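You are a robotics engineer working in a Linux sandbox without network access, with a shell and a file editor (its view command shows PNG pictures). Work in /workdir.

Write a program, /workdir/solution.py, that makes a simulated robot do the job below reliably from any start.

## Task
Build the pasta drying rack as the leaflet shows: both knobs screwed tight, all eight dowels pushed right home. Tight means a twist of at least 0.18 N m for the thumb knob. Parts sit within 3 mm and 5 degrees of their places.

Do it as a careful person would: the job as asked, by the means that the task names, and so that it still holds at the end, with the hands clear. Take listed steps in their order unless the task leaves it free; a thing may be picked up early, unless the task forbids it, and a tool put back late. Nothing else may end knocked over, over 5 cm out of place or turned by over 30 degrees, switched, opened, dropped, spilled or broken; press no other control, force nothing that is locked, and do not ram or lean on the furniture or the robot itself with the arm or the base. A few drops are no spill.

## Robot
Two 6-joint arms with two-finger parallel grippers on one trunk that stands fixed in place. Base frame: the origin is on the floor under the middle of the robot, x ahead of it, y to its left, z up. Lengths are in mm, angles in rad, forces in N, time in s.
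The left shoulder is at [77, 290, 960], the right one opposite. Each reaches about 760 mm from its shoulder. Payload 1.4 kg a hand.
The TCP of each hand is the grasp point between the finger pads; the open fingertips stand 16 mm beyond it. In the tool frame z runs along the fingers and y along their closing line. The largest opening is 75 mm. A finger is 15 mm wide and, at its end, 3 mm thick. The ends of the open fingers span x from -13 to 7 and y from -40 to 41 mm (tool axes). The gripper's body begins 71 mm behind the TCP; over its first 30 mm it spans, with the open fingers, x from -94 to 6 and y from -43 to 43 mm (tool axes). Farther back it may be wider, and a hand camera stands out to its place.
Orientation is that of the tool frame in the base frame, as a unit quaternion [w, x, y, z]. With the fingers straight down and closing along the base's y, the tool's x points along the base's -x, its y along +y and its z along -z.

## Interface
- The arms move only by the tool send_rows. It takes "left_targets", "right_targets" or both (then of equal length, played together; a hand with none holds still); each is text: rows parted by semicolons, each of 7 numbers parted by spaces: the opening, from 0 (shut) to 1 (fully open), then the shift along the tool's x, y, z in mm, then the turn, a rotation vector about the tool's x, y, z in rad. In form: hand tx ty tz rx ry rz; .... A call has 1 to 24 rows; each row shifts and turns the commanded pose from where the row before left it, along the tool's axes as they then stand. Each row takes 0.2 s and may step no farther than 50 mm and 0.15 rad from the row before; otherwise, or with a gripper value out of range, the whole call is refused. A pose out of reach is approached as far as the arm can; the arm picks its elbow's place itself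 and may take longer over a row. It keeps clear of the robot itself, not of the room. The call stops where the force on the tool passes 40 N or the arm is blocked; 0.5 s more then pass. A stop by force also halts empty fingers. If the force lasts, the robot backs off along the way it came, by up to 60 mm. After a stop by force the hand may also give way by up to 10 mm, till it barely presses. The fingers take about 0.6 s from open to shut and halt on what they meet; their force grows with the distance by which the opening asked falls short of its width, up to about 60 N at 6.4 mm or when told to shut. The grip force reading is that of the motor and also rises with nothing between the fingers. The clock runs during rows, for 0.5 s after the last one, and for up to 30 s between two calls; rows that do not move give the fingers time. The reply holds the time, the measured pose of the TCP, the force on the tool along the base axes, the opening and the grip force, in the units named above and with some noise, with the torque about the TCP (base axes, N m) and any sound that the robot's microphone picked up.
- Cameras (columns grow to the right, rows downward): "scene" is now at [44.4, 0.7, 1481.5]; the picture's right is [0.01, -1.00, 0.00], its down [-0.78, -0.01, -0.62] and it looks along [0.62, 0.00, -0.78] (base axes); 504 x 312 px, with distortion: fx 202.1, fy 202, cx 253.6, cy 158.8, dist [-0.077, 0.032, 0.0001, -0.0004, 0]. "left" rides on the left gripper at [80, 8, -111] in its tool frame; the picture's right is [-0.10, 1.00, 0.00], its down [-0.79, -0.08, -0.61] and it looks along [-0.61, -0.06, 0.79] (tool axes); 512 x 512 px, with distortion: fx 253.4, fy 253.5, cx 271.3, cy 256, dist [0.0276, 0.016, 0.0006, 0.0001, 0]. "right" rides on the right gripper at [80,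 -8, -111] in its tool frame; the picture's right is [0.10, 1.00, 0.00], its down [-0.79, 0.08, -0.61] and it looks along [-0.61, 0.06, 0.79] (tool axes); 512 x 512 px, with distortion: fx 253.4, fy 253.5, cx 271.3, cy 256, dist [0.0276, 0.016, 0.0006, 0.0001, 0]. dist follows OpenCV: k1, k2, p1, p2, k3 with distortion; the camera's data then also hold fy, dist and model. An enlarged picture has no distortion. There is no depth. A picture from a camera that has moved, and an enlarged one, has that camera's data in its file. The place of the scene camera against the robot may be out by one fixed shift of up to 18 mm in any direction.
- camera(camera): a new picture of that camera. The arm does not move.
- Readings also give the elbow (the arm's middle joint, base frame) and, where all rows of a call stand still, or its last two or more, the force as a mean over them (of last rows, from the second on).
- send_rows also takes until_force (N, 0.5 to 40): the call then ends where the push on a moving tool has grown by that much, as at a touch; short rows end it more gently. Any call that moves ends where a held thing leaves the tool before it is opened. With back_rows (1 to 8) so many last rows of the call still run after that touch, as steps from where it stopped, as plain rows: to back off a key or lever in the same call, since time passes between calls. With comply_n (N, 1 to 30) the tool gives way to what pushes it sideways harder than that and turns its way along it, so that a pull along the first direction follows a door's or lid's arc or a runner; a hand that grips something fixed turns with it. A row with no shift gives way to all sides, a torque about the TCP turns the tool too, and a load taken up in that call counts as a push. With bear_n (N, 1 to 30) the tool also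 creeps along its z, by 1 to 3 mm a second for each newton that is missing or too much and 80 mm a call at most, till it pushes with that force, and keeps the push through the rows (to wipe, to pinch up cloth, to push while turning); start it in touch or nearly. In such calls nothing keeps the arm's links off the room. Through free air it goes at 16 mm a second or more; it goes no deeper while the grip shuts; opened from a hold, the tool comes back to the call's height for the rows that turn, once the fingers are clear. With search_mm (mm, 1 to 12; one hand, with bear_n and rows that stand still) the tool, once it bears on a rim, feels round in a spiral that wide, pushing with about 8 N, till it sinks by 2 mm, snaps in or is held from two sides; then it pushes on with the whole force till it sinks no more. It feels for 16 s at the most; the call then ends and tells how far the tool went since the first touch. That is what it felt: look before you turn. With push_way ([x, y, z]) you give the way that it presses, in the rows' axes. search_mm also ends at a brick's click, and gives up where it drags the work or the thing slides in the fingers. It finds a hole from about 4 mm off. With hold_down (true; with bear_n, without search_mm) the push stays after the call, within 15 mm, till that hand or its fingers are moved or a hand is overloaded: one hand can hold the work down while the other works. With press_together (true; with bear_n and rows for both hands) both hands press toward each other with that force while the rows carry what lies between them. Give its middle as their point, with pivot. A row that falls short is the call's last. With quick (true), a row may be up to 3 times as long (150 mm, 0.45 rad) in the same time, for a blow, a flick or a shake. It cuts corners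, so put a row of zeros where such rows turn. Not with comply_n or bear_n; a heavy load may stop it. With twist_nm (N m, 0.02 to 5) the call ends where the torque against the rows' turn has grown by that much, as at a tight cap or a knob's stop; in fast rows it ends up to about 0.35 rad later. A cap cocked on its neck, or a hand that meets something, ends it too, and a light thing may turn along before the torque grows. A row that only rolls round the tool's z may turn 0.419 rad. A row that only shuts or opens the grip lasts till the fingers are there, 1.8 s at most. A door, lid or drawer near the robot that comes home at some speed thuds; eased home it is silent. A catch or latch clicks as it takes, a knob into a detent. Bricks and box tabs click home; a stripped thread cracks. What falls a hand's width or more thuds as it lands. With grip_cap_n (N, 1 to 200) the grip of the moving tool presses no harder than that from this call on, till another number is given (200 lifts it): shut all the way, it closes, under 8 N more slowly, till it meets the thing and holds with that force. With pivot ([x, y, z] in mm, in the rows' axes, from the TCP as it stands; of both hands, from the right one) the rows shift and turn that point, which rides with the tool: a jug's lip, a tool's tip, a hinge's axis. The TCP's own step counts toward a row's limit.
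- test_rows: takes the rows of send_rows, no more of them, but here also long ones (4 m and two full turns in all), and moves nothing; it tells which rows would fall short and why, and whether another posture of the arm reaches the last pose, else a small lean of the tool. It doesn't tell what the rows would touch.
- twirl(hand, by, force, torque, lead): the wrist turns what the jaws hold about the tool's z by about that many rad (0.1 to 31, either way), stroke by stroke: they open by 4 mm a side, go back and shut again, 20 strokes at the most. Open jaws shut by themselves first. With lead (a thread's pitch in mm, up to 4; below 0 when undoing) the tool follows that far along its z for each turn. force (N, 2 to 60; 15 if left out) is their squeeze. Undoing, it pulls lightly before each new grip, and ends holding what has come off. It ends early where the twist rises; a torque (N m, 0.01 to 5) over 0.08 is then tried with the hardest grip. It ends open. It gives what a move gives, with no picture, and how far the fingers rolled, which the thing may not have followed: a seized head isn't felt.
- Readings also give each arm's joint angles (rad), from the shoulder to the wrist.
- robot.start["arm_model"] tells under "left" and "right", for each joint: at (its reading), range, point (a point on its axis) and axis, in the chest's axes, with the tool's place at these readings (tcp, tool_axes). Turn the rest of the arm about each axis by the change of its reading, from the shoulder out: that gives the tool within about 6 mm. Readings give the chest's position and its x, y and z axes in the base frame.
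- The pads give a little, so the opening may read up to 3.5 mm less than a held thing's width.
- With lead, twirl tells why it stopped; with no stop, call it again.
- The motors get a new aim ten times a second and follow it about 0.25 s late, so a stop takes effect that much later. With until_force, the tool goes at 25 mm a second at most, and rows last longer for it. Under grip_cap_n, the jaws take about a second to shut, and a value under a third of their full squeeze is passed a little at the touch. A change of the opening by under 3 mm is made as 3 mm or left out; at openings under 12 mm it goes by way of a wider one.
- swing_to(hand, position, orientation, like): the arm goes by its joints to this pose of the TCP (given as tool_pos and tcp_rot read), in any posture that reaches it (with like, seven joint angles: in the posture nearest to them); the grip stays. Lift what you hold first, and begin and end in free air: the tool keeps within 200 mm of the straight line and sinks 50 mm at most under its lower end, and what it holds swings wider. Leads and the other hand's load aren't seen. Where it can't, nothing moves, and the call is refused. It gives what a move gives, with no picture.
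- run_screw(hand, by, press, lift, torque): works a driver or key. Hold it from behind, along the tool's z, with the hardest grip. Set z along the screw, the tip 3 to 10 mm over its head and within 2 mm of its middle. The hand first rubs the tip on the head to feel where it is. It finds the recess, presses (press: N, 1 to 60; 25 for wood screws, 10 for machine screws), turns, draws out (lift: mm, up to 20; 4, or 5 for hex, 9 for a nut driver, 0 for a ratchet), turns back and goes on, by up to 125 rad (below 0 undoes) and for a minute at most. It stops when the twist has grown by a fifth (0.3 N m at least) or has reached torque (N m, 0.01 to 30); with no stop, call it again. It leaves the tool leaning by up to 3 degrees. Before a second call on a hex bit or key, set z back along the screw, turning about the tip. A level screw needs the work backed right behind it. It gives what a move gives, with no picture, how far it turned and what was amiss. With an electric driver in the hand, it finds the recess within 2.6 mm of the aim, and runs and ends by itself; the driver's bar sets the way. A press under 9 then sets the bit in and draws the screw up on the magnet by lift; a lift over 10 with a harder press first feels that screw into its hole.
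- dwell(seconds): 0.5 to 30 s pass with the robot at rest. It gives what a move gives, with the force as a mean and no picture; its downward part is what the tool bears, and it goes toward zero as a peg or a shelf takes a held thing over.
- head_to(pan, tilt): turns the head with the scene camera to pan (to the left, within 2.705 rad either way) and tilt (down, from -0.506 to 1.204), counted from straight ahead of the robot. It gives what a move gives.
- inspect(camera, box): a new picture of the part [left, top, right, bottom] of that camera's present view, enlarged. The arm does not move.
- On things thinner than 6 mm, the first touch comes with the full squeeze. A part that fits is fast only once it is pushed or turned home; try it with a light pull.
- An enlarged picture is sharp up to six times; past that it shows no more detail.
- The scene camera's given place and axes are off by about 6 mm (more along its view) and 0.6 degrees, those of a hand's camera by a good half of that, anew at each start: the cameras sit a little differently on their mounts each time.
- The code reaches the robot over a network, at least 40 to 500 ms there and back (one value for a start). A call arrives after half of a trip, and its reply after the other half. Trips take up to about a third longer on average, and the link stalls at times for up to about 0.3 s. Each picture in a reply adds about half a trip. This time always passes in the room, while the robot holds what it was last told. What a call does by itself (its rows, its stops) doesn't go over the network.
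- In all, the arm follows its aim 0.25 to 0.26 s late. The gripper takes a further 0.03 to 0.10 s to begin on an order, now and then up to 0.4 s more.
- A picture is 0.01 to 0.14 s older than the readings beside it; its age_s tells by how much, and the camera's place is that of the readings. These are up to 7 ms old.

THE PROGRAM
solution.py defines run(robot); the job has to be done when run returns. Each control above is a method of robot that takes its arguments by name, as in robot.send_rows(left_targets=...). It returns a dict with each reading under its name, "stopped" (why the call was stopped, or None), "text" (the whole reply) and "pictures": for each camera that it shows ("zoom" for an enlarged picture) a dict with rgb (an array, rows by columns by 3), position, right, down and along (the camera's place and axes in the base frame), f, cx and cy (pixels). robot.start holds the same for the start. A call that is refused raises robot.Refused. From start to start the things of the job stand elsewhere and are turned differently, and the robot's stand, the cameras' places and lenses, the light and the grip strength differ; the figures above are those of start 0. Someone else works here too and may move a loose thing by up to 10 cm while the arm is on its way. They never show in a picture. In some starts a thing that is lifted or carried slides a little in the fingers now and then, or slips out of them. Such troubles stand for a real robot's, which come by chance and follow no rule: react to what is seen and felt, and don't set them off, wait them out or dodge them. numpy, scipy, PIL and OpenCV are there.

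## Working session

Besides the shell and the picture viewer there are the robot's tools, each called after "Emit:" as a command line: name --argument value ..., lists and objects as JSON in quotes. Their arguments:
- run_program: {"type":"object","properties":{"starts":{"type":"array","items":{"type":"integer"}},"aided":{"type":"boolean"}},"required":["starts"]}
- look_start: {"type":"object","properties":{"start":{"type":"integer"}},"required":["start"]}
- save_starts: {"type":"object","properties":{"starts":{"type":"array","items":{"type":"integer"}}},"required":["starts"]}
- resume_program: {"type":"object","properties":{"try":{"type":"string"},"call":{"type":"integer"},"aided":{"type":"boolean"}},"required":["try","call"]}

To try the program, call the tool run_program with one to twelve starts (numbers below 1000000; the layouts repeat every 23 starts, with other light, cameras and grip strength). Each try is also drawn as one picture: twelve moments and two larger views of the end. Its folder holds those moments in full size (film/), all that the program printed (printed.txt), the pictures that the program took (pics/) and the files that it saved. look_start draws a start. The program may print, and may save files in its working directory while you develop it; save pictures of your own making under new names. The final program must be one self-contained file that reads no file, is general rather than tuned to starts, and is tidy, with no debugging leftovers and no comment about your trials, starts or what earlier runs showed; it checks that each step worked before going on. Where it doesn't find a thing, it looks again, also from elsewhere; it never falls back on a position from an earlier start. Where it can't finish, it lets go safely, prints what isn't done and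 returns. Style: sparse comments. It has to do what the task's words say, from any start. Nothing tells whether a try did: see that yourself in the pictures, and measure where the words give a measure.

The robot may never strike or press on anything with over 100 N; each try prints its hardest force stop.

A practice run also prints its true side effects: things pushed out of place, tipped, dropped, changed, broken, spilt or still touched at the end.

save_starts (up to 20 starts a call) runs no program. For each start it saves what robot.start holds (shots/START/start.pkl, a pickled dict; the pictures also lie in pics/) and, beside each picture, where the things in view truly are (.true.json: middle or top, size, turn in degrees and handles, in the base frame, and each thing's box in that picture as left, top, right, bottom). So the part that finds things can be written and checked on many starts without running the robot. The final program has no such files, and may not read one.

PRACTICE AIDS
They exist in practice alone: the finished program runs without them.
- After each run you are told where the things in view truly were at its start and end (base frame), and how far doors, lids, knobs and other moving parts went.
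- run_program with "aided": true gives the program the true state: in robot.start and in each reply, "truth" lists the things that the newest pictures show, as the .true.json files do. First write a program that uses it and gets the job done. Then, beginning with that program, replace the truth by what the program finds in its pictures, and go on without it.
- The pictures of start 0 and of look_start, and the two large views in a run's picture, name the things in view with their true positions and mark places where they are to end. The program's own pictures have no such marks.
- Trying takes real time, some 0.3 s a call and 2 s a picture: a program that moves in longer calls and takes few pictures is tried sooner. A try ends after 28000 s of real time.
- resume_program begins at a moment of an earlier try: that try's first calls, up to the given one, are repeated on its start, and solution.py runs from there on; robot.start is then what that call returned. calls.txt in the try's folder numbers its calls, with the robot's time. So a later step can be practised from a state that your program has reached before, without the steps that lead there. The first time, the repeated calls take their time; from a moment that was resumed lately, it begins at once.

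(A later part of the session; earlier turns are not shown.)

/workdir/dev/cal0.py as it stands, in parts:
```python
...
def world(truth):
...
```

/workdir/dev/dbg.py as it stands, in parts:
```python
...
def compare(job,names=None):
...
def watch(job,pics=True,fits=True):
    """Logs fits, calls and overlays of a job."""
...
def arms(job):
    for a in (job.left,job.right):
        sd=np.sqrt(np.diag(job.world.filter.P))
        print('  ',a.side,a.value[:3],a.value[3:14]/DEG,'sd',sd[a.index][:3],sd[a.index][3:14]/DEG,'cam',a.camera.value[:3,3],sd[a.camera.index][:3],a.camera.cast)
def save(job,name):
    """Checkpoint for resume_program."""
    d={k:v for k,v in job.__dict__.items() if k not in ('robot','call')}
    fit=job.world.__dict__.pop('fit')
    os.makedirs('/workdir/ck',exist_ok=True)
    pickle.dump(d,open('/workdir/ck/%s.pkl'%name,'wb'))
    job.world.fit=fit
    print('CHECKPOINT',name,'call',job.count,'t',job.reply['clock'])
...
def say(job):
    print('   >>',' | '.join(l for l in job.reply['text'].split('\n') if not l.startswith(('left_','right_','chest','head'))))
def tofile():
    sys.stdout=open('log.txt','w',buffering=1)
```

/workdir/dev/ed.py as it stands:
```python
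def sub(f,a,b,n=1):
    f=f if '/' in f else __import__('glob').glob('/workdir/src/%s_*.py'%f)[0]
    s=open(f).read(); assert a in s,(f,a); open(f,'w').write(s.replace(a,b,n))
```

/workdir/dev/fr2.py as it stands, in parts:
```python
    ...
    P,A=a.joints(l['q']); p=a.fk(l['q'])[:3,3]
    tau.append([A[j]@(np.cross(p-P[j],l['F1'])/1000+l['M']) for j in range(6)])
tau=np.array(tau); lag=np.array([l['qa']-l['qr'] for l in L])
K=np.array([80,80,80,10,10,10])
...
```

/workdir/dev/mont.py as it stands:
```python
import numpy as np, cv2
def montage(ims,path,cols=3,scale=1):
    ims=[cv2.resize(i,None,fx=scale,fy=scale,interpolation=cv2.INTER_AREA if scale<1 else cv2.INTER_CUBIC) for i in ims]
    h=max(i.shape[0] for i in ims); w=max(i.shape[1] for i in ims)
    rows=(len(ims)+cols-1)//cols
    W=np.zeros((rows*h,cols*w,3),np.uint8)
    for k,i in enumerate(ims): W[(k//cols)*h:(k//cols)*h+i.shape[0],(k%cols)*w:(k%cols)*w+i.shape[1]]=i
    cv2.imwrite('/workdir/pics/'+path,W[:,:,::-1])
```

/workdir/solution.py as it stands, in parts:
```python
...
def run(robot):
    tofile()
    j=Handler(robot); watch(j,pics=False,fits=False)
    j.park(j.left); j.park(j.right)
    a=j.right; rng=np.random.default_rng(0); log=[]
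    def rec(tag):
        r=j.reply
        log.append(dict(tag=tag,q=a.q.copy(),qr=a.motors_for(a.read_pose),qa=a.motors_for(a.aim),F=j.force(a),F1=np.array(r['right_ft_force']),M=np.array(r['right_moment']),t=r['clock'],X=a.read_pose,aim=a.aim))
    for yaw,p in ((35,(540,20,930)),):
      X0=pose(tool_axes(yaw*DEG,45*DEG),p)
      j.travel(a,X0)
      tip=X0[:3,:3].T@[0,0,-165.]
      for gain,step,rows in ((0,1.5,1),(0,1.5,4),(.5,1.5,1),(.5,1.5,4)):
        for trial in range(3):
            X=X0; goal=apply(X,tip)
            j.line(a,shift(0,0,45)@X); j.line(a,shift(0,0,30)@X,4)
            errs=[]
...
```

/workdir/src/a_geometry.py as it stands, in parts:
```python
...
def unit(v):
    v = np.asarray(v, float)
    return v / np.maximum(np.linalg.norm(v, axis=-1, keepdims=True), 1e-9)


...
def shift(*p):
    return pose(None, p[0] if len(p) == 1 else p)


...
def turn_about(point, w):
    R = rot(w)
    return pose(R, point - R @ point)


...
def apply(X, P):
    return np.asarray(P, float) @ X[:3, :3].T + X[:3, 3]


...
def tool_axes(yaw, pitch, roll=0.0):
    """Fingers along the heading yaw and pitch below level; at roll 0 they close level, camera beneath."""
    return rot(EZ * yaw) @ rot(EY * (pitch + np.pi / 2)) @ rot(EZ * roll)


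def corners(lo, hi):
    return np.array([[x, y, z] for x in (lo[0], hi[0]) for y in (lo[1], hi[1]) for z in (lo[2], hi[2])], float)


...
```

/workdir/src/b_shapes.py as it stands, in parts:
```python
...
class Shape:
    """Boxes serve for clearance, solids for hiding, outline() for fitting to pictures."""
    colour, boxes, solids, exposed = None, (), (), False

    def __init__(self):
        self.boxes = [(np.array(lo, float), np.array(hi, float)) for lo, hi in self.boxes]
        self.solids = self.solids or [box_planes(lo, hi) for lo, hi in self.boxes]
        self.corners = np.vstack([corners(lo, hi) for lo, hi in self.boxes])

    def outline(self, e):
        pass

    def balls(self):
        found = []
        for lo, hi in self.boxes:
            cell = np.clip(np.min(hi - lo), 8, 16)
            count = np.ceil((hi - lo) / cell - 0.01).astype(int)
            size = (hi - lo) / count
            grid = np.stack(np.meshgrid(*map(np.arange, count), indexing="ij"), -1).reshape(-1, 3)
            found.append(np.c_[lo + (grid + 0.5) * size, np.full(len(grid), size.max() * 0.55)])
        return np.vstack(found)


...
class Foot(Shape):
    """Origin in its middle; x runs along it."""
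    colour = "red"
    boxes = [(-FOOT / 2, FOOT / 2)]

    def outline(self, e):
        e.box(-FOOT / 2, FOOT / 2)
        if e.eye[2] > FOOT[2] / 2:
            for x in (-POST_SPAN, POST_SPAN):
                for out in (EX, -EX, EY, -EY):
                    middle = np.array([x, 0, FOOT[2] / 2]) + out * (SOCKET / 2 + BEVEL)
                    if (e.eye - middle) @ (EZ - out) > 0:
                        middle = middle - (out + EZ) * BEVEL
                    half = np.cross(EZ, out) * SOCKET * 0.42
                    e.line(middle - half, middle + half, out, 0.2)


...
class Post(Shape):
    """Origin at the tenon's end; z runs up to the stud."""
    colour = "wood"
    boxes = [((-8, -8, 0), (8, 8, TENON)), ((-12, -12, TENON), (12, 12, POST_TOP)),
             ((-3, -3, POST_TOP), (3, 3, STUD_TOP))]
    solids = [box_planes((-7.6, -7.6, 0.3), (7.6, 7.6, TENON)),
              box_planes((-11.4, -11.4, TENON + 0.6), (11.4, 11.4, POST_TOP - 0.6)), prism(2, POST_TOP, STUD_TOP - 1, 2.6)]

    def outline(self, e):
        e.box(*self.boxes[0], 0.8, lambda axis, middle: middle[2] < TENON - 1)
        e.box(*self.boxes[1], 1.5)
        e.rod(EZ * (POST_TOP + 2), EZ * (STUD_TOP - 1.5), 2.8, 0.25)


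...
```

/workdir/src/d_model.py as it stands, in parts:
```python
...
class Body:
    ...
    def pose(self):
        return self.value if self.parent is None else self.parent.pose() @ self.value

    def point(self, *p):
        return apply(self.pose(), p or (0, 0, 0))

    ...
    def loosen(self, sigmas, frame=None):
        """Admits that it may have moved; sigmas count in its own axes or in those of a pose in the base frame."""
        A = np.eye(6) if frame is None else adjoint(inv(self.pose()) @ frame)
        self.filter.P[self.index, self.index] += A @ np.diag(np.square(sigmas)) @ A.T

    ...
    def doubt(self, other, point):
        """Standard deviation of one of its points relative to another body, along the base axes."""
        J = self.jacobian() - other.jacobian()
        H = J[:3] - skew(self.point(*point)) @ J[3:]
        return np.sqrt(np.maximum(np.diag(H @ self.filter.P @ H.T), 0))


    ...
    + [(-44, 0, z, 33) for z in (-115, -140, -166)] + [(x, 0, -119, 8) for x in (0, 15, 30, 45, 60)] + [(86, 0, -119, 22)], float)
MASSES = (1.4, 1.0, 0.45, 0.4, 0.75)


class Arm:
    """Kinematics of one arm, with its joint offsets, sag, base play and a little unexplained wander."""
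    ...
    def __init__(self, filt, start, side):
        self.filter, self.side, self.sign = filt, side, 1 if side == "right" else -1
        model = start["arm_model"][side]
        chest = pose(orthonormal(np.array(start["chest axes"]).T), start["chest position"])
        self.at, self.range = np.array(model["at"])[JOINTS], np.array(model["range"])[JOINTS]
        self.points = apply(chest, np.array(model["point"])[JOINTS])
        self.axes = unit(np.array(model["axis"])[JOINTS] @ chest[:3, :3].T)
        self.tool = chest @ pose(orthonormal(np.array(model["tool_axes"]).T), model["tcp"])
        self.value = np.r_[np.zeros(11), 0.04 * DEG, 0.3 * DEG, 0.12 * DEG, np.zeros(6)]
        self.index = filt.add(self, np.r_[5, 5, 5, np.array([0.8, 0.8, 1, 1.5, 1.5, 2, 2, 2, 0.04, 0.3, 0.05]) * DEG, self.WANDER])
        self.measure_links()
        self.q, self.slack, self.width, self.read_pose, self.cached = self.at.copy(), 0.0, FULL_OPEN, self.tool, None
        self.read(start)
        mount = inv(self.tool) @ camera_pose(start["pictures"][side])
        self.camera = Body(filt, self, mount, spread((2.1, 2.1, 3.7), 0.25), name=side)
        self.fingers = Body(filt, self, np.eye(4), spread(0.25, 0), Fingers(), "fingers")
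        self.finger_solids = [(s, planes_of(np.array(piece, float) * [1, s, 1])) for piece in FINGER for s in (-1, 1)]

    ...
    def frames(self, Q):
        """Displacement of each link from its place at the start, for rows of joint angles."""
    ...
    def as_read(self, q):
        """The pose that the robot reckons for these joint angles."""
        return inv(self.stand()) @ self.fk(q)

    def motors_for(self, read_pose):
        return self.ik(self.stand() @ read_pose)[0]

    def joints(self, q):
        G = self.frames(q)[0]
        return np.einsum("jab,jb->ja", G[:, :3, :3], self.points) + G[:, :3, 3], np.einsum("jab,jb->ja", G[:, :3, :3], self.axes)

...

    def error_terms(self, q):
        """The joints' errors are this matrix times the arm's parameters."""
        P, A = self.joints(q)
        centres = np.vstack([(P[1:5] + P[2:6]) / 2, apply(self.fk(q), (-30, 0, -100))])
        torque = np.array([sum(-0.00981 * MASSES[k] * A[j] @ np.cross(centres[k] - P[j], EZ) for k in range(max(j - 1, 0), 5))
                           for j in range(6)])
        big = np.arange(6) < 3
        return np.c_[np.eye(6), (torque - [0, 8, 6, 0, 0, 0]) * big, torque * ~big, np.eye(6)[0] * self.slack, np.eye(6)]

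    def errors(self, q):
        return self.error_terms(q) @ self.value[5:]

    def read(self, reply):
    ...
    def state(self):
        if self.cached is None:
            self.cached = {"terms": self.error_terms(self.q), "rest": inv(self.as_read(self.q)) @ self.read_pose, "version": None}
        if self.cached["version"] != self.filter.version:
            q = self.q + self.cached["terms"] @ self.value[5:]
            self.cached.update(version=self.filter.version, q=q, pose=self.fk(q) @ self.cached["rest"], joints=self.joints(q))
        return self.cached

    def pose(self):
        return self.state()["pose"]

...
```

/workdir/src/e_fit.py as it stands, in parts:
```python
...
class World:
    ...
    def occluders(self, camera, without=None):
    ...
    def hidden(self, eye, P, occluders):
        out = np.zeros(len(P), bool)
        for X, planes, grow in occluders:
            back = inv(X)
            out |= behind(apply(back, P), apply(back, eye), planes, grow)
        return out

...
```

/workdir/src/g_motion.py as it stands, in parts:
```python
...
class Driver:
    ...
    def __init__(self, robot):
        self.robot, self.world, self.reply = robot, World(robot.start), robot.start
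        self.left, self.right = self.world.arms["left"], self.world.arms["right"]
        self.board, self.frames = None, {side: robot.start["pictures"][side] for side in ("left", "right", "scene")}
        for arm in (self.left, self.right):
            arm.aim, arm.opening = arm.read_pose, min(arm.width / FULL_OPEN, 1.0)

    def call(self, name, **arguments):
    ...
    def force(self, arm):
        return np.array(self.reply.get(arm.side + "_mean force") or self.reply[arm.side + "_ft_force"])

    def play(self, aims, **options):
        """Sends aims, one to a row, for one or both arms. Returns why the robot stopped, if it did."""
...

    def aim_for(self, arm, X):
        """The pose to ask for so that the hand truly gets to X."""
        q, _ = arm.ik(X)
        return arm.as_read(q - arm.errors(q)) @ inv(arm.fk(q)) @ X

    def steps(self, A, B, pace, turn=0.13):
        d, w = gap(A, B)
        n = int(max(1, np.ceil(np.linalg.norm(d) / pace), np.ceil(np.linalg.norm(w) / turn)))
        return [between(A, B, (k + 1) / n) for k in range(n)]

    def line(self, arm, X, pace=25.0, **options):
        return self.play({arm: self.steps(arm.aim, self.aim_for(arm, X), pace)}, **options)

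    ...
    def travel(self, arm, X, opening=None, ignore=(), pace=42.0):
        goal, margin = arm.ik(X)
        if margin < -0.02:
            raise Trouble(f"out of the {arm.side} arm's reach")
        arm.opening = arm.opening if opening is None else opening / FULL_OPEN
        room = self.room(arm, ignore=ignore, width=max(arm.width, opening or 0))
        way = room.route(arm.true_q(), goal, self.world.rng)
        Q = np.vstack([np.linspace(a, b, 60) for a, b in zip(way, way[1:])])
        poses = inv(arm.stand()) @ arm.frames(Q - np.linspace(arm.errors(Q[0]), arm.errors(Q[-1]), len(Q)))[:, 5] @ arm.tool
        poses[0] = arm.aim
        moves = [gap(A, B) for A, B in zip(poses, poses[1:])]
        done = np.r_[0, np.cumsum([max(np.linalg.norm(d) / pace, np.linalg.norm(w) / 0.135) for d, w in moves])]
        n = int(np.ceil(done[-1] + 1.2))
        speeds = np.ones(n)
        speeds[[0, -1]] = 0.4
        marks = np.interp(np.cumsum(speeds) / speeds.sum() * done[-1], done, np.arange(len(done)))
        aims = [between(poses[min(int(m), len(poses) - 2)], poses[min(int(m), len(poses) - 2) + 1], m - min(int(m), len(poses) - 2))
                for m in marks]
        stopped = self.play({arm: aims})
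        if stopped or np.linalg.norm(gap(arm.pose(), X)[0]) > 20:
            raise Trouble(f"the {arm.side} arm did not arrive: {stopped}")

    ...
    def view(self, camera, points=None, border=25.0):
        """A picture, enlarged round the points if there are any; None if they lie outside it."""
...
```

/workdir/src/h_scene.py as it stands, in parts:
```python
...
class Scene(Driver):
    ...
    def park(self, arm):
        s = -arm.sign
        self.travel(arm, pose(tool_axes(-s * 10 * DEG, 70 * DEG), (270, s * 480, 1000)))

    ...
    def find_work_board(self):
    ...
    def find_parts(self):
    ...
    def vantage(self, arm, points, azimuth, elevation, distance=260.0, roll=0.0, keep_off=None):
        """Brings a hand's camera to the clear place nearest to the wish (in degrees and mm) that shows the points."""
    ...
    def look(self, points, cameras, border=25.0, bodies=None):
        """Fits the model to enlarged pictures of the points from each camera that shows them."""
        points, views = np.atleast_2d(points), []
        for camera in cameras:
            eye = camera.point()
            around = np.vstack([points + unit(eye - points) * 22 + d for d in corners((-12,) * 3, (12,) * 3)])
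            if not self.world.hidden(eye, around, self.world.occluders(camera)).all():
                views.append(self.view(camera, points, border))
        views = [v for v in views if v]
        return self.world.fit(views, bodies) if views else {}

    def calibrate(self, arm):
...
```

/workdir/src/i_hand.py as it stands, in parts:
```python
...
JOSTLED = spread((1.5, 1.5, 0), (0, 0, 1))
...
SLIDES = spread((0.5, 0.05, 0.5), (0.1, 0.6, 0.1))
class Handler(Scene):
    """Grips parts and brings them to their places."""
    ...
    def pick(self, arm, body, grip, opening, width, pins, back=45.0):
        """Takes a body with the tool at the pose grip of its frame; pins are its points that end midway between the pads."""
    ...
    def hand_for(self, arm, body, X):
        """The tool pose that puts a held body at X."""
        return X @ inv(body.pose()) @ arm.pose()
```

Emit:
run_program --starts '[7]'

```text
start 7: the program crashed; ended at 10 s after 3 calls; force stops 0; side effects: pasta post is still touched; picture: runs/018_start7/film.png
truly, at the start (base frame, mm): pasta rack foot middle [460.0, 38.0, 762.0], turned -90.0 degrees; pasta rack post middle [541.0, -91.0, 864.0], turned -90.0 degrees; pasta rack post middle [541.0, -171.0, 864.0], turned -90.0 degrees; pasta rack beam middle [459.0, 193.0, 767.0], turned -90.0 degrees; drying dowel middle [323.0, 337.0, 766.0], turned -180.0 degrees; drying dowel middle [363.0, 338.0, 766.0], turned -180.0 degrees; drying dowel middle [403.0, 338.0, 766.0], turned -180.0 degrees; drying dowel middle [443.0, 338.0, 766.0], turned -180.0 degrees; drying dowel middle [327.0, -263.0, 766.0], turned -180.0 degrees; drying dowel middle [367.0, -262.0, 766.0], turned -180.0 degrees; drying dowel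 middle [407.0, -262.0, 766.0], turned -180.0 degrees; drying dowel middle [447.0, -262.0, 766.0], turned -180.0 degrees; thumb knob middle [445.0, -124.0, 760.0], turned 164.0 degrees; thumb knob middle [303.0, -111.0, 760.0], turned -24.0 degrees; blue work board middle [440.0, 38.0, 754.0], turned -90.0 degrees
truly, at the end (base frame, mm): pasta rack foot middle [460.0, 38.0, 762.0], turned -90.0 degrees; pasta rack post middle [552.0, -66.0, 862.0], turned -89.0 degrees; pasta rack post middle [541.0, -172.0, 864.0], turned -90.0 degrees; pasta rack beam middle [459.0, 193.0, 767.0], turned -90.0 degrees; drying dowel middle [323.0, 337.0, 766.0], turned -180.0 degrees; drying dowel middle [363.0, 338.0, 766.0], turned -180.0 degrees; drying dowel middle [403.0, 338.0, 766.0], turned -180.0 degrees; drying dowel middle [443.0, 338.0, 766.0], turned -180.0 degrees; drying dowel middle [327.0, -263.0, 766.0], turned -180.0 degrees; drying dowel middle [367.0, -262.0, 766.0], turned -180.0 degrees; drying dowel middle [407.0, -262.0, 766.0], turned -180.0 degrees; drying dowel middle [447.0, -262.0, 766.0], turned -180.0 degrees; thumb knob middle [445.0, -124.0, 760.0], turned 164.0 degrees; thumb knob middle [303.0, -111.0, 760.0], turned -24.0 degrees; blue work board middle [440.0, 38.0, 754.0], turned -90.0 degrees; pasta rack leaflet middle [753.0, 162.0, 873.0], turned -97.0 degrees
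Traceback (most recent call last):
  File "solution.py", line 13, in run
    j.travel(a,X0)
    ~~~~~~~~^^^^^^
  File "/workdir/src/g_motion.py", line 186, in travel
    raise Trouble(f"the {arm.side} arm did not arrive: {stopped}")
g_motion.Trouble: the right arm did not arrive: None
```

```bash
cd /workdir; cat runs/018_start7/log.txt | cut -c1-300
```

```text
(no output)
```

```bash
cd /workdir; sed -i 's/    j.park(j.left); j.park(j.right)$/    j.park(j.left); j.park(j.right); j.find_work_board(); j.find_parts()/; s/(540,20,930)/(540,30,950)/' solution.py
```

```text
(no output)
```

Emit:
run_program --starts '[7]' --aided true

```text
start 7: the program ran to its end; ended at 380 s after 266 calls; force stops 0; side effects: none; picture: runs/019_start7/film.png
truly, at the start (base frame, mm): pasta rack foot middle [460.0, 38.0, 762.0], turned -90.0 degrees; pasta rack post middle [541.0, -91.0, 864.0], turned -90.0 degrees; pasta rack post middle [541.0, -171.0, 864.0], turned -90.0 degrees; pasta rack beam middle [459.0, 193.0, 767.0], turned -90.0 degrees; drying dowel middle [323.0, 337.0, 766.0], turned -180.0 degrees; drying dowel middle [363.0, 338.0, 766.0], turned -180.0 degrees; drying dowel middle [403.0, 338.0, 766.0], turned -180.0 degrees; drying dowel middle [443.0, 338.0, 766.0], turned -180.0 degrees; drying dowel middle [327.0, -263.0, 766.0], turned -180.0 degrees; drying dowel middle [367.0, -262.0, 766.0], turned -180.0 degrees; drying dowel middle [407.0, -262.0, 766.0], turned -180.0 degrees; drying dowel middle [447.0, -262.0, 766.0], turned -180.0 degrees; thumb knob middle [445.0, -124.0, 760.0], turned 164.0 degrees; thumb knob middle [303.0, -111.0, 760.0], turned -24.0 degrees; blue work board middle [440.0, 38.0, 754.0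], turned -90.0 degrees
truly, at the end (base frame, mm): pasta rack foot middle [460.0, 38.0, 762.0], turned -90.0 degrees; pasta rack post middle [541.0, -91.0, 864.0], turned -90.0 degrees; pasta rack post middle [541.0, -171.0, 864.0], turned -90.0 degrees; pasta rack beam middle [459.0, 193.0, 767.0], turned -90.0 degrees; drying dowel middle [323.0, 337.0, 766.0], turned -180.0 degrees; drying dowel middle [363.0, 338.0, 766.0], turned -180.0 degrees; drying dowel middle [403.0, 338.0, 766.0], turned -180.0 degrees; drying dowel middle [443.0, 338.0, 766.0], turned -180.0 degrees; drying dowel middle [327.0, -263.0, 766.0], turned -180.0 degrees; drying dowel middle [367.0, -262.0, 766.0], turned -180.0 degrees; drying dowel middle [407.0, -262.0, 766.0], turned -180.0 degrees; drying dowel middle [447.0, -262.0, 766.0], turned -180.0 degrees; thumb knob middle [445.0, -124.0, 760.0], turned 164.0 degrees; thumb knob middle [303.0, -111.0, 760.0], turned -24.0 degrees; blue work board middle [440.0, 38.0, 754.0], turned -90.0 degrees; pasta rack leaflet middle [753.0, 162.0, 873.0], turned -97.0 degrees
```

```bash
cd /workdir; cat runs/019_start7/log.txt | cut -c1-300
```

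```text
0 1.5 1 r [ 0.9  0.8  1.3  1.1  0.5 -0.3  1.5  0.9  0.9  0.1  1.6  2.7  2.3  2.6  2.1  1.7  1.1  1.1] 
          t [ 2.8  1.2  0.4  0.2  0.  -0.   0.6  0.7  0.9  0.8  0.2  0.6  0.5  0.8 -0.   0.2  0.3  0.1]
0 1.5 1 r [1.  1.7 1.2 0.9 1.3 1.1 2.1 0.8 1.6 1.8 0.7 0.9 1.2 1.  0.7 1.  1.3 2.2] 
          t [ 0.3  0.6 -0.4 -0.6 -0.5 -0.6 -0.  -0.3 -0.7 -0.8 -0.6 -0.4 -0.5 -0.3 -0.4  0.1 -1.4 -0.7]
0 1.5 1 r [1.3 0.5 1.6 1.  1.2 2.1 1.2 1.2 2.  1.5 1.5 2.2 1.3 1.3 1.4 0.4 0.9 1.5] 
          t [-0.4 -0.9 -0.5 -0.6  0.1 -0.  -0.2 -0.2  0.1 -1.1  0.1 -0.4 -0.5 -0.8 -0.7 -0.9 -0.3 -0.3]
0 1.5 4 r [-0.1  0.3  0.8  1.   1.   0.1  0.8  0.8  0.6  1.2  1.2  1.2  0.2  1.   0.6 -0.2  0.1  0.6] 
          t [-0.8 -0.3 -0.6 -0.5 -1.  -0.4 -0.5 -1.  -0.4  0.5 -0.6 -0.1 -0.3 -0.7 -0.8 -0.9 -0.3 -0.7]
0 1.5 4 r [ 0.7  1.   0.5  1.2  0.6  2.   0.8  1.3  2.1 -0.4  1.   1.2  1.6  0.9  0.8  1.   1.6  0.7] 
          t [-0.6  0.2  0.   0.2 -0.   0.7 -0.1 -0.   1.   0.1 -0.1 -0.1 -0.1 -0.2  0.1  0.5  0.2 -0.4]
0 1.5 4 r [ 0.7  1.2  1.   1.7  1.1  0.2 -0.5  0.2  0.1  0.2 -0.5 -0.6  0.2 -0.4  1.   1.4  0.5 -0.2] 
          t [-0.1  0.1 -0.4 -0.1 -0.   0.5  0.3 -1.  -0.1  0.1 -0.4 -0.5 -0.3  0.2  0.1 -0.2  0.1 -0.5]
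0.5 1.5 1 r [-0.7  1.2  1.2  0.  -2.2  0.5 -0.2 -0.   0.3  0.9  1.3  0.9 -0.6 -1.6  0.3 -1.1 -0.9 -0.9] 
          t [ 0.3  0.5  0.1 -0.2 -0.3  0.2  0.1 -0.   0.6 -0.5 -0.2  0.7  0.2  0.5 -0.4 -0.3 -0.2 -0.2]
0.5 1.5 1 r [ 0.1  0.5  1.5 -0.3 -0.2  0.3  0.5  1.  -0.1 -1.  -1.9  1.8  0.7 -0.  -0.1 -1.5 -0.2 -0.3] 
          t [-1.  -0.2  0.3 -0.1 -0.2  0.1 -0.2  0.1 -0.  -0.2 -0.2  0.2 -0.3 -0.3  0.6 -0.8 -0.   0.1]
0.5 1.5 1 r [ 3.   2.4 -1.  -2.4 -0.8 -0.4  0.7  0.   0.7 -1.1  1.4  1.7  1.1 -0.2 -1.3 -2.4 -0.4 -0.1] 
          t [-0.6 -0.4 -0.5 -0.3 -0.3 -0.6 -0.6 -0.4 -0.1 -0.1 -0.5  0.2  0.4 -0.3  0.3 -0.6 -0.6 -0.7]
0.5 1.5 4 r [ 1.1  0.6  0.  -1.   0.2  2.2  1.1  0.2 -1.8 -1.7  0.5  0.1  0.  -0.7  0.  -0.2  1.   0.5] 
          t [-0.4 -0.7 -0.7  0.7  0.2  0.1  0.2  0.4  0.5 -0.2 -0.4  1.   0.1  0.1  0.1  0.2 -0.  -0.1]
0.5 1.5 4 r [ 1.9  1.3 -0.1 -1.2 -0.7  0.8  0.5  0.5 -0.3 -1.1  0.2  1.   0.8 -0.8 -1.3 -1.4  0.3  0.5] 
          t [-0.6 -0.8 -0.3 -0.  -0.6  0.  -0.4 -0.7  0.4 -0.5  0.6  0.4  0.4  1.   0.4 -0.3  0.1 -0.2]
0.5 1.5 4 r [ 1.3  1.3  1.4  0.4 -1.8 -1.7 -0.3  1.3  1.  -1.7 -1.7  0.9  1.4  1.1  0.1 -2.4 -0.9  0.6] 
          t [-0.3 -0.3  0.6 -0.4 -0.2 -0.2 -0.4 -0.1 -0.3 -0.5 -0.5  0.2  0.5  0.8  0.1  0.  -0.4  0.2]
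bear [  1.87   1.07 -41.25] 358.3
bear [  2.26   0.69 -35.96] 359.6
bear [  2.39   0.74 -30.56] 360.9
bear [  2.02   0.87 -26.15] 362.2
   >> clock: 363.5 | right joints allow a turn about the tool's z of: [2.094, -2.094]
bear [  1.44   0.82 -57.25] 366.7
bear [  0.08   0.36 -54.95] 368.0
bear [  0.55   0.42 -50.55] 369.3
bear [  1.61   0.11 -44.06] 370.6
   >> clock: 371.8 | right joints allow a turn about the tool's z of: [2.094, -2.094]
bear [  2.77   0.2  -57.97] 374.8
bear [  1.57  -0.17 -56.26] 376.1
bear [  1.26   1.24 -50.76] 377.3
bear [  1.37   1.19 -45.76] 378.6
   >> clock: 379.9 | right joints allow a turn about the tool's z of: [2.094, -2.094]
```

```bash
cd /workdir/dev; cat > /tmp/e.py <<'EOF'
from ed import sub
sub('b','''    colour, boxes, solids, exposed = None, (), (), False
''','''    colour, boxes, solids, exposed, weight, middle = None, (), (), False, 0.0, (0, 0, 0)
''')
sub('b','''    colour = "red"
    boxes = [(-BEAM / 2, BEAM / 2)]''','''    colour, weight = "red", 1.8
    boxes = [(-BEAM / 2, BEAM / 2)]''')
sub('b','''    colour = "wood"
    boxes = [((-8, -8, 0)''','''    colour, weight, middle = "wood", 0.7, (0, 0, 105)
    boxes = [((-8, -8, 0)''')
sub('d','''MASSES = (1.4, 1.0, 0.45, 0.4, 0.75)
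''','''MASSES = (1.4, 1.0, 0.45, 0.4, 0.75)
STIFFNESS = np.array([80, 80, 80, 10, 10, 10.0])
FRICTION = 0.6 * DEG
''')
sub('d','''    def error_terms(self, q):
        """The joints' errors are this matrix times the arm's parameters."""''','''    def torques(self, q, force, point):
        P, A = self.joints(q)
        return (A * np.cross(point - P, force)).sum(1) / 1000

    def error_terms(self, q, load=0.0):
        """The joints' errors are this matrix times the arm's parameters."""''')
sub('d','''                           for j in range(6)])
        big''','''                           for j in range(6)]) + load
        big''')
sub('d','''    def errors(self, q):
        return self.error_terms(q) @ self.value[5:]
''','''    def errors(self, q, load=0.0):
        return self.error_terms(q, load) @ self.value[5:]

    def load(self):
        """The torques that the surroundings put on the joints, judged from how far these trail their aim."""
        lag = self.motors_for(self.aim) - self.q
        return -STIFFNESS * (lag - np.clip(lag, -FRICTION, FRICTION))
''')
sub('d','''self.cached = {"terms": self.error_terms(self.q),''','''self.cached = {"terms": self.error_terms(self.q, self.load()),''')
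sub('d','''        self.read(start)
''','''        self.read(start)
        self.aim, self.opening = self.read_pose, min(self.width / FULL_OPEN, 1.0)
''')
sub('g','''        for arm in (self.left, self.right):
            arm.aim, arm.opening = arm.read_pose, min(arm.width / FULL_OPEN, 1.0)
''','')
sub('g','''    def aim_for(self, arm, X):
        """The pose to ask for so that the hand truly gets to X."""
        q, _ = arm.ik(X)
        return arm.as_read(q - arm.errors(q)) @ inv(arm.fk(q)) @ X
''','''    def effort(self, arm, q, pushes=()):
        """Joint torques that bear what the hand holds and give these (force, point) pushes."""
        move = arm.fk(q) @ inv(arm.pose())
        weights = [(EZ * b.shape.weight, apply(move, b.point(*b.shape.middle))) for b in self.world.bodies if b.parent is arm]
        return sum((arm.torques(q, force, point) for force, point in weights + list(pushes)), np.zeros(6))

    def offset(self, arm, q, pushes=()):
        effort = self.effort(arm, q, pushes)
        return effort / STIFFNESS - arm.errors(q, -effort)

    def aim_for(self, arm, X, pushes=()):
        """The pose to ask for so that the hand truly gets to X and pushes there."""
        q, _ = arm.ik(X)
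        return arm.as_read(q + self.offset(arm, q, pushes)) @ inv(arm.fk(q)) @ X
''')
sub('g','''arm.frames(Q - np.linspace(arm.errors(Q[0]), arm.errors(Q[-1]), len(Q)))[:, 5] @ arm.tool''','''arm.frames(Q + np.linspace(self.offset(arm, Q[0]), self.offset(arm, Q[-1]), len(Q)))[:, 5] @ arm.tool''')
sub('h','''        points, views = np.atleast_2d(points), []
        for camera in cameras:
            eye = camera.point()
            around = np.vstack([points + unit(eye - points) * 22 + d for d in corners((-12,) * 3, (12,) * 3)])
            if not self.world.hidden(eye, around, self.world.occluders(camera)).all():
                views.append(self.view(camera, points, border))
        views = [v for v in views if v]
''','''        views = [v for v in (self.view(camera, points, border) for camera in cameras) if v]
''')
EOF
PYTHONPATH=/workdir/dev python3 /tmp/e.py
cat > /workdir/src/j_feed.py <<'EOF'
from i_hand import *


class Feed:
    """Leads a held part along a line to its place, and learns on the way what friction and sag leave over."""

    def __init__(self, job, arm, body, goal, tip, way):
        self.job, self.arm, self.body, self.goal = job, arm, body, goal
        self.tip, self.local_way, self.trim = np.array(tip, float), np.array(way, float), np.zeros(6)
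        self.out, self.lag = self.distance(), 0.0

    def way(self):
        return self.goal()[:3, :3] @ self.local_way

    def miss(self):
        G, X = self.goal(), self.body.pose()
        return apply(G, self.tip) - apply(X, self.tip), gap(X, G)[1]

    def distance(self):
        return self.miss()[0] @ self.way()

    def aside(self):
        return self.miss()[0] - self.way() * self.distance()

    def hand(self, out):
        G = self.goal()
        X = shift(self.trim[:3] - self.way() * out) @ turn_about(apply(G, self.tip), self.trim[3:]) @ G
        return self.job.hand_for(self.arm, self.body, X)

    def move(self, out, force=0.0, pace=12.0):
        self.out = out
        aim = self.job.aim_for(self.arm, self.hand(out), [(self.way() * force, self.body.point(*self.tip))])
        return self.job.play({self.arm: self.job.steps(self.arm.aim, aim, pace, 0.06)})

    def step(self, by, gain):
        self.trim += gain * np.r_[self.aside(), self.miss()[1]]
        self.move(self.out - by)
EOF
cat > /workdir/solution.py <<'EOF'
import sys; sys.path.insert(0,'/workdir/dev')
from dbg import *
def fs(f,tag=''):
    a=f.arm; j=f.job
    print('  [%d] %s out %.1f dist %.1f aside'%(j.count,tag,f.out,f.distance()),f.aside(),'ang',f.miss()[1]/DEG,'trim',f.trim[:3],f.trim[3:]/DEG,'F',j.force(a),'w %.1f'%a.width)
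def run(robot):
    tofile()
    j=Handler(robot); watch(j)
    j.park(j.left); j.park(j.right); j.find_work_board(); j.find_parts()
    j.calibrate(j.left); j.park(j.left); j.calibrate(j.right); compare(j); arms(j)
    save(j,'cal7')
    a=j.right; L=j.left
    post=max(j.posts,key=lambda p:p.point()[1])
    G=pose(tool_axes(0,45*DEG),(-3,0,165))
    j.pick(a,post,G,50,24,[(0,0,165)])
    j.line(a,shift(0,0,50)@a.pose(),10)
    goal=lambda: j.foot.pose()@shift(100,0,10-18)
    f=Feed(j,a,post,goal,(0,0,0),(0,0,-1))
    j.travel(a,f.hand(18+30))
    mouth=j.foot.point(100,0,14)
    print(j.vantage(L,mouth,-70,38,230))
    save(j,'post7')
    f.out=48
    cams=[L.camera,j.world.head]
    def look():
        j.look([mouth,post.point(0,0,30)],cams,25,[post,j.foot]); print('   doubt',post.doubt(j.foot,(0,0,0))); compare(j,['post','foot'])
    j.look(apply(post.pose(),post.shape.corners),cams,15)
    look(); fs(f)
    for k in range(7): f.step(2.5,.45); fs(f)
    look(); fs(f)
    while f.distance()>21: f.step(1.5,.25); fs(f)
    look(); fs(f)
    for k in range(14):
        f.step(1.5,.25 if f.distance()>19 else 0); fs(f)
        if f.distance()-f.out>8: break
    post.loosen(SLIDES,a.pose()); j.foot.loosen(JOSTLED*.3); look(); fs(f)
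    for F in (2,4,6,8,10,13,16,20):
        f.move(f.distance()-3,F); fs(f,'F%d'%F); say(j)
        if f.distance()>15 and F>3: break
    f.move(f.distance(),0); fs(f)
    post.loosen(SLIDES,a.pose()); j.foot.loosen(JOSTLED*.3); look(); fs(f)
    save(j,'in7')
EOF
```

```text
(no output)
```

Emit:
run_program --starts '[7]' --aided true

```text
start 7: the program crashed; ended at 66 s after 35 calls; force stops 0; side effects: pasta post is still touched; picture: runs/020_start7/film.png
truly, at the start (base frame, mm): pasta rack foot middle [460.0, 38.0, 762.0], turned -90.0 degrees; pasta rack post middle [541.0, -91.0, 864.0], turned -90.0 degrees; pasta rack post middle [541.0, -171.0, 864.0], turned -90.0 degrees; pasta rack beam middle [459.0, 193.0, 767.0], turned -90.0 degrees; drying dowel middle [323.0, 337.0, 766.0], turned -180.0 degrees; drying dowel middle [363.0, 338.0, 766.0], turned -180.0 degrees; drying dowel middle [403.0, 338.0, 766.0], turned -180.0 degrees; drying dowel middle [443.0, 338.0, 766.0], turned -180.0 degrees; drying dowel middle [327.0, -263.0, 766.0], turned -180.0 degrees; drying dowel middle [367.0, -262.0, 766.0], turned -180.0 degrees; drying dowel middle [407.0, -262.0, 766.0], turned -180.0 degrees; drying dowel middle [447.0, -262.0, 766.0], turned -180.0 degrees; thumb knob middle [445.0, -124.0, 760.0], turned 164.0 degrees; thumb knob middle [303.0, -111.0, 760.0], turned -24.0 degrees; blue work board middle [440.0, 38.0, 754.0], turned -90.0 degrees
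truly, at the end (base frame, mm): pasta rack foot middle [460.0, 38.0, 762.0], turned -90.0 degrees; pasta rack post middle [540.0, -91.0, 906.0], turned -90.0 degrees; pasta rack post middle [541.0, -171.0, 864.0], turned -90.0 degrees; pasta rack beam middle [459.0, 193.0, 767.0], turned -90.0 degrees; drying dowel middle [323.0, 337.0, 766.0], turned -180.0 degrees; drying dowel middle [363.0, 338.0, 766.0], turned -180.0 degrees; drying dowel middle [403.0, 338.0, 766.0], turned -180.0 degrees; drying dowel middle [443.0, 338.0, 766.0], turned -180.0 degrees; drying dowel middle [327.0, -263.0, 766.0], turned -180.0 degrees; drying dowel middle [367.0, -262.0, 766.0], turned -180.0 degrees; drying dowel middle [407.0, -262.0, 766.0], turned -180.0 degrees; drying dowel middle [447.0, -262.0, 766.0], turned -180.0 degrees; thumb knob middle [445.0, -124.0, 760.0], turned 164.0 degrees; thumb knob middle [303.0, -111.0, 760.0], turned -24.0 degrees; blue work board middle [440.0, 38.0, 754.0], turned -90.0 degrees; pasta rack leaflet middle [753.0, 162.0, 873.0], turned -97.0 degrees
Traceback (most recent call last):
  File "solution.py", line 19, in run
    j.travel(a,f.hand(18+30))
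    ~~~~~~~~^^^^^^^^^^^^^^^^^
  File "/workdir/src/g_motion.py", line 177, in travel
    raise Trouble(f"out of the {arm.side} arm's reach")
g_motion.Trouble: out of the right arm's reach
```

```bash
cd /workdir; grep -n "" runs/020_start7/log.txt | sed -n '36,200p' | cut -c1-220
```

```text
36:  fit32 [27] r2 t=55 (0.1s) s=2.4 bo:0.97/35 fo:1.00/48 po:0.97/180 po:0.96/134
```

```bash
cd /workdir; sed -n '15,40p' runs/020_start7/log.txt | cut -c1-260; head -30 runs/020_start7/calls.txt | cut -c1-100 | tail -8
cat >> dev/dbg.py <<'EOF'
def fs(f,tag=''):
    a=f.arm; j=f.job
    print('  [%d] %s out %.1f dist %.1f aside'%(j.count,tag,f.out,f.distance()),f.aside().round(1),'ang',(f.miss()[1]/DEG).round(1),'trim',f.trim[:3].round(1),(f.trim[3:]/DEG).round(1),'F',j.force(a),'w %.1f'%a.width)
EOF
python3 - <<'EOF'
s=open('/workdir/solution.py').read()
s=s[:s.index('def fs')]+s[s.index('def run'):]
a=s.index('    j=Handler'); b=s.index('    a=j.right')
s=s[:a]+"    j=load(Handler,robot,'cal7')\n"+s[b:]
s=s.replace('45*DEG','36*DEG')
open('/workdir/solution.py','w').write(s)
EOF
```

```text
  fit15 [7] s2+s2+s2 t=8 (0.1s) s=0.5 kn:0.85/44
  fit16 [9] l1 t=16 (0.0s) s=2.2 fi:1.00/40
  fit17 [9] l1 t=16 (0.2s) s=2.5 bo:1.00/76 fo:0.92/94 be:0.96/105 po:0.99/48 po:1.00/36 do:0.75/13 do:0.56/19 do:0.71/22 do:0.75/16 do:0.85/26 do:0.79/28 do:0.95/22 do:0.80/29 kn:0.95/21 kn:1.00/22
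  fit18 [11] l1 t=20 (0.0s) s=0.2 fi:1.00/40
  fit19 [11] l1 t=20 (0.2s) s=2.0 bo:0.96/49 fo:0.96/99 be:0.96/152 po:1.00/25 po:0.99/35 do:0.76/11 do:0.84/10 do:0.84/15 do:0.79/14 do:1.00/14 do:0.78/14 kn:0.82/15 kn:0.77/19
  fit20 [13] l1 t=25 (0.0s) s=0.1 fi:1.00/40
  fit21 [13] l1 t=25 (0.3s) s=1.6 bo:0.90/71 fo:0.99/98 be:0.91/98 po:0.98/40 po:1.00/48 do:1.00/11 do:0.82/17 do:0.33/9 do:0.72/16 do:0.80/20 do:0.84/19 kn:0.83/18 kn:0.83/19
  fit22 [16] l1 t=32 (0.0s) s=0.2 fi:1.00/40
  fit23 [16] l1 t=32 (0.2s) s=2.4 bo:0.99/49 fo:0.78/109 be:0.91/116 po:1.00/33 po:0.96/55 do:0.87/7 do:0.94/34 do:0.76/13 do:0.87/23 kn:0.96/22
  fit24 [19] r1 t=40 (0.0s) s=0.5 fi:0.54/41
  fit25 [19] r1 t=40 (0.2s) s=1.4 bo:0.99/72 fo:0.99/96 be:0.91/103 po:0.90/32 po:0.91/40 do:0.88/16 do:0.93/24 do:0.96/22 do:0.91/22 do:0.62/25 do:0.78/25 do:0.66/19 kn:0.91/22 kn:1.00/3
  fit26 [21] r1 t=43 (0.0s) s=0.6 fi:0.60/41
  fit27 [21] r1 t=43 (0.2s) s=2.6 bo:0.93/47 fo:1.00/91 be:0.86/97 po:0.96/46 po:0.99/47 do:0.93/14 do:0.74/11 do:0.84/12 do:0.91/11 do:0.76/11 do:0.52/6 kn:0.87/31
  fit28 [23] r1 t=46 (0.0s) s=2.0 fi:0.97/44
  fit29 [23] r1 t=46 (0.2s) s=0.9 bo:0.98/58 fo:1.00/91 be:0.88/77 po:0.99/46 po:0.96/87 do:0.75/11 do:0.88/16 kn:0.96/26 kn:0.89/18
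  fit30 [25] r1 t=51 (0.0s) s=0.5 fi:1.00/44
  fit31 [25] r1 t=51 (0.2s) s=1.3 bo:0.99/43 fo:0.99/99 be:0.96/75 po:1.00/29 po:0.98/46 do:0.84/41 do:0.82/11 do:0.86/29 kn:0.84/17 kn:0.93/23
  est-true: board [ 3.8 -5.5  0.9] foot [ 4.  -5.1  0.8] beam [ 4.6 -4.6  1. ] post [ 3.6 -6.5  1. ] post [ 3.5 -6.2  1. ] dowel [ 5.4 -4.2  1. ] dowel [ 5.5 -2.5  1. ] dowel [ 5.8 -2.6  0.9] dowel [ 5.3 -2.4  1. ] dowel [ 2.9 -8.   1. ] dowel [ 2.9 -8.3  1. ]
   left [-5.1  -1.27  0.45] [ 0.09 -0.28  0.37  0.52 -0.49 -1.93  0.59  2.2   0.07  0.35  0.09] sd [3.78 3.47 3.5 ] [0.25 0.34 0.37 0.38 0.38 0.34 0.2  0.3  0.03 0.17 0.04] cam [  84.11    9.2  -109.32] [0.5  0.29 0.35] [ 0.07 -0.03]
   right [ 3.42 -1.67  0.15] [-0.03 -0.79 -0.39  0.6   0.05  0.64  0.99  0.7   0.05  0.31  0.13] sd [3.8  3.47 3.51] [0.28 0.36 0.37 0.44 0.44 0.37 0.21 0.32 0.03 0.21 0.04] cam [  76.39   -5.23 -103.36] [0.53 0.34 0.4 ] [ 0.04 -0.02]
CHECKPOINT cal7 call 25 t 51.4
  fit32 [27] r2 t=55 (0.1s) s=2.4 bo:0.97/35 fo:1.00/48 po:0.97/180 po:0.96/134
23 46.8 s camera
24 51.4 s send_rows
25 51.7 s camera
26 54.8 s send_rows
27 55.2 s inspect
28 56.7 s send_rows
29 58.1 s send_rows
30 59.2 s send_rows
```

Emit:
resume_program --try "020_start7" --call 25 --aided true

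```text
start 7: the program ran to its end; ended at 127 s after 61 calls; force stops 0; side effects: pasta post is still touched; picture: runs/021_start7/film.png
truly, at the start (base frame, mm): pasta rack foot middle [460.0, 38.0, 762.0], turned -90.0 degrees; pasta rack post middle [541.0, -91.0, 864.0], turned -90.0 degrees; pasta rack post middle [541.0, -171.0, 864.0], turned -90.0 degrees; pasta rack beam middle [459.0, 193.0, 767.0], turned -90.0 degrees; drying dowel middle [323.0, 337.0, 766.0], turned -180.0 degrees; drying dowel middle [363.0, 338.0, 766.0], turned -180.0 degrees; drying dowel middle [403.0, 338.0, 766.0], turned -180.0 degrees; drying dowel middle [443.0, 338.0, 766.0], turned -180.0 degrees; drying dowel middle [327.0, -263.0, 766.0], turned -180.0 degrees; drying dowel middle [367.0, -262.0, 766.0], turned -180.0 degrees; drying dowel middle [407.0, -262.0, 766.0], turned -180.0 degrees; drying dowel middle [447.0, -262.0, 766.0], turned -180.0 degrees; thumb knob middle [445.0, -124.0, 760.0], turned 164.0 degrees; thumb knob middle [303.0, -111.0, 760.0], turned -24.0 degrees; blue work board middle [440.0, 38.0, 754.0], turned -90.0 degrees
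truly, at the end (base frame, mm): pasta rack foot middle [460.0, 38.0, 762.0], turned -90.0 degrees; pasta rack post middle [561.0, 39.0, 866.0], turned -89.0 degrees; pasta rack post middle [541.0, -171.0, 864.0], turned -90.0 degrees; pasta rack beam middle [459.0, 193.0, 767.0], turned -90.0 degrees; drying dowel middle [323.0, 337.0, 766.0], turned -180.0 degrees; drying dowel middle [363.0, 338.0, 766.0], turned -180.0 degrees; drying dowel middle [403.0, 338.0, 766.0], turned -180.0 degrees; drying dowel middle [443.0, 338.0, 766.0], turned -180.0 degrees; drying dowel middle [327.0, -263.0, 766.0], turned -180.0 degrees; drying dowel middle [367.0, -262.0, 766.0], turned -180.0 degrees; drying dowel middle [407.0, -262.0, 766.0], turned -180.0 degrees; drying dowel middle [447.0, -262.0, 766.0], turned -180.0 degrees; thumb knob middle [445.0, -124.0, 760.0], turned 164.0 degrees; thumb knob middle [303.0, -111.0, 760.0], turned -24.0 degrees; blue work board middle [440.0, 38.0, 754.0], turned -90.0 degrees; pasta rack leaflet middle [753.0, 162.0, 873.0], turned -97.0 degrees
```

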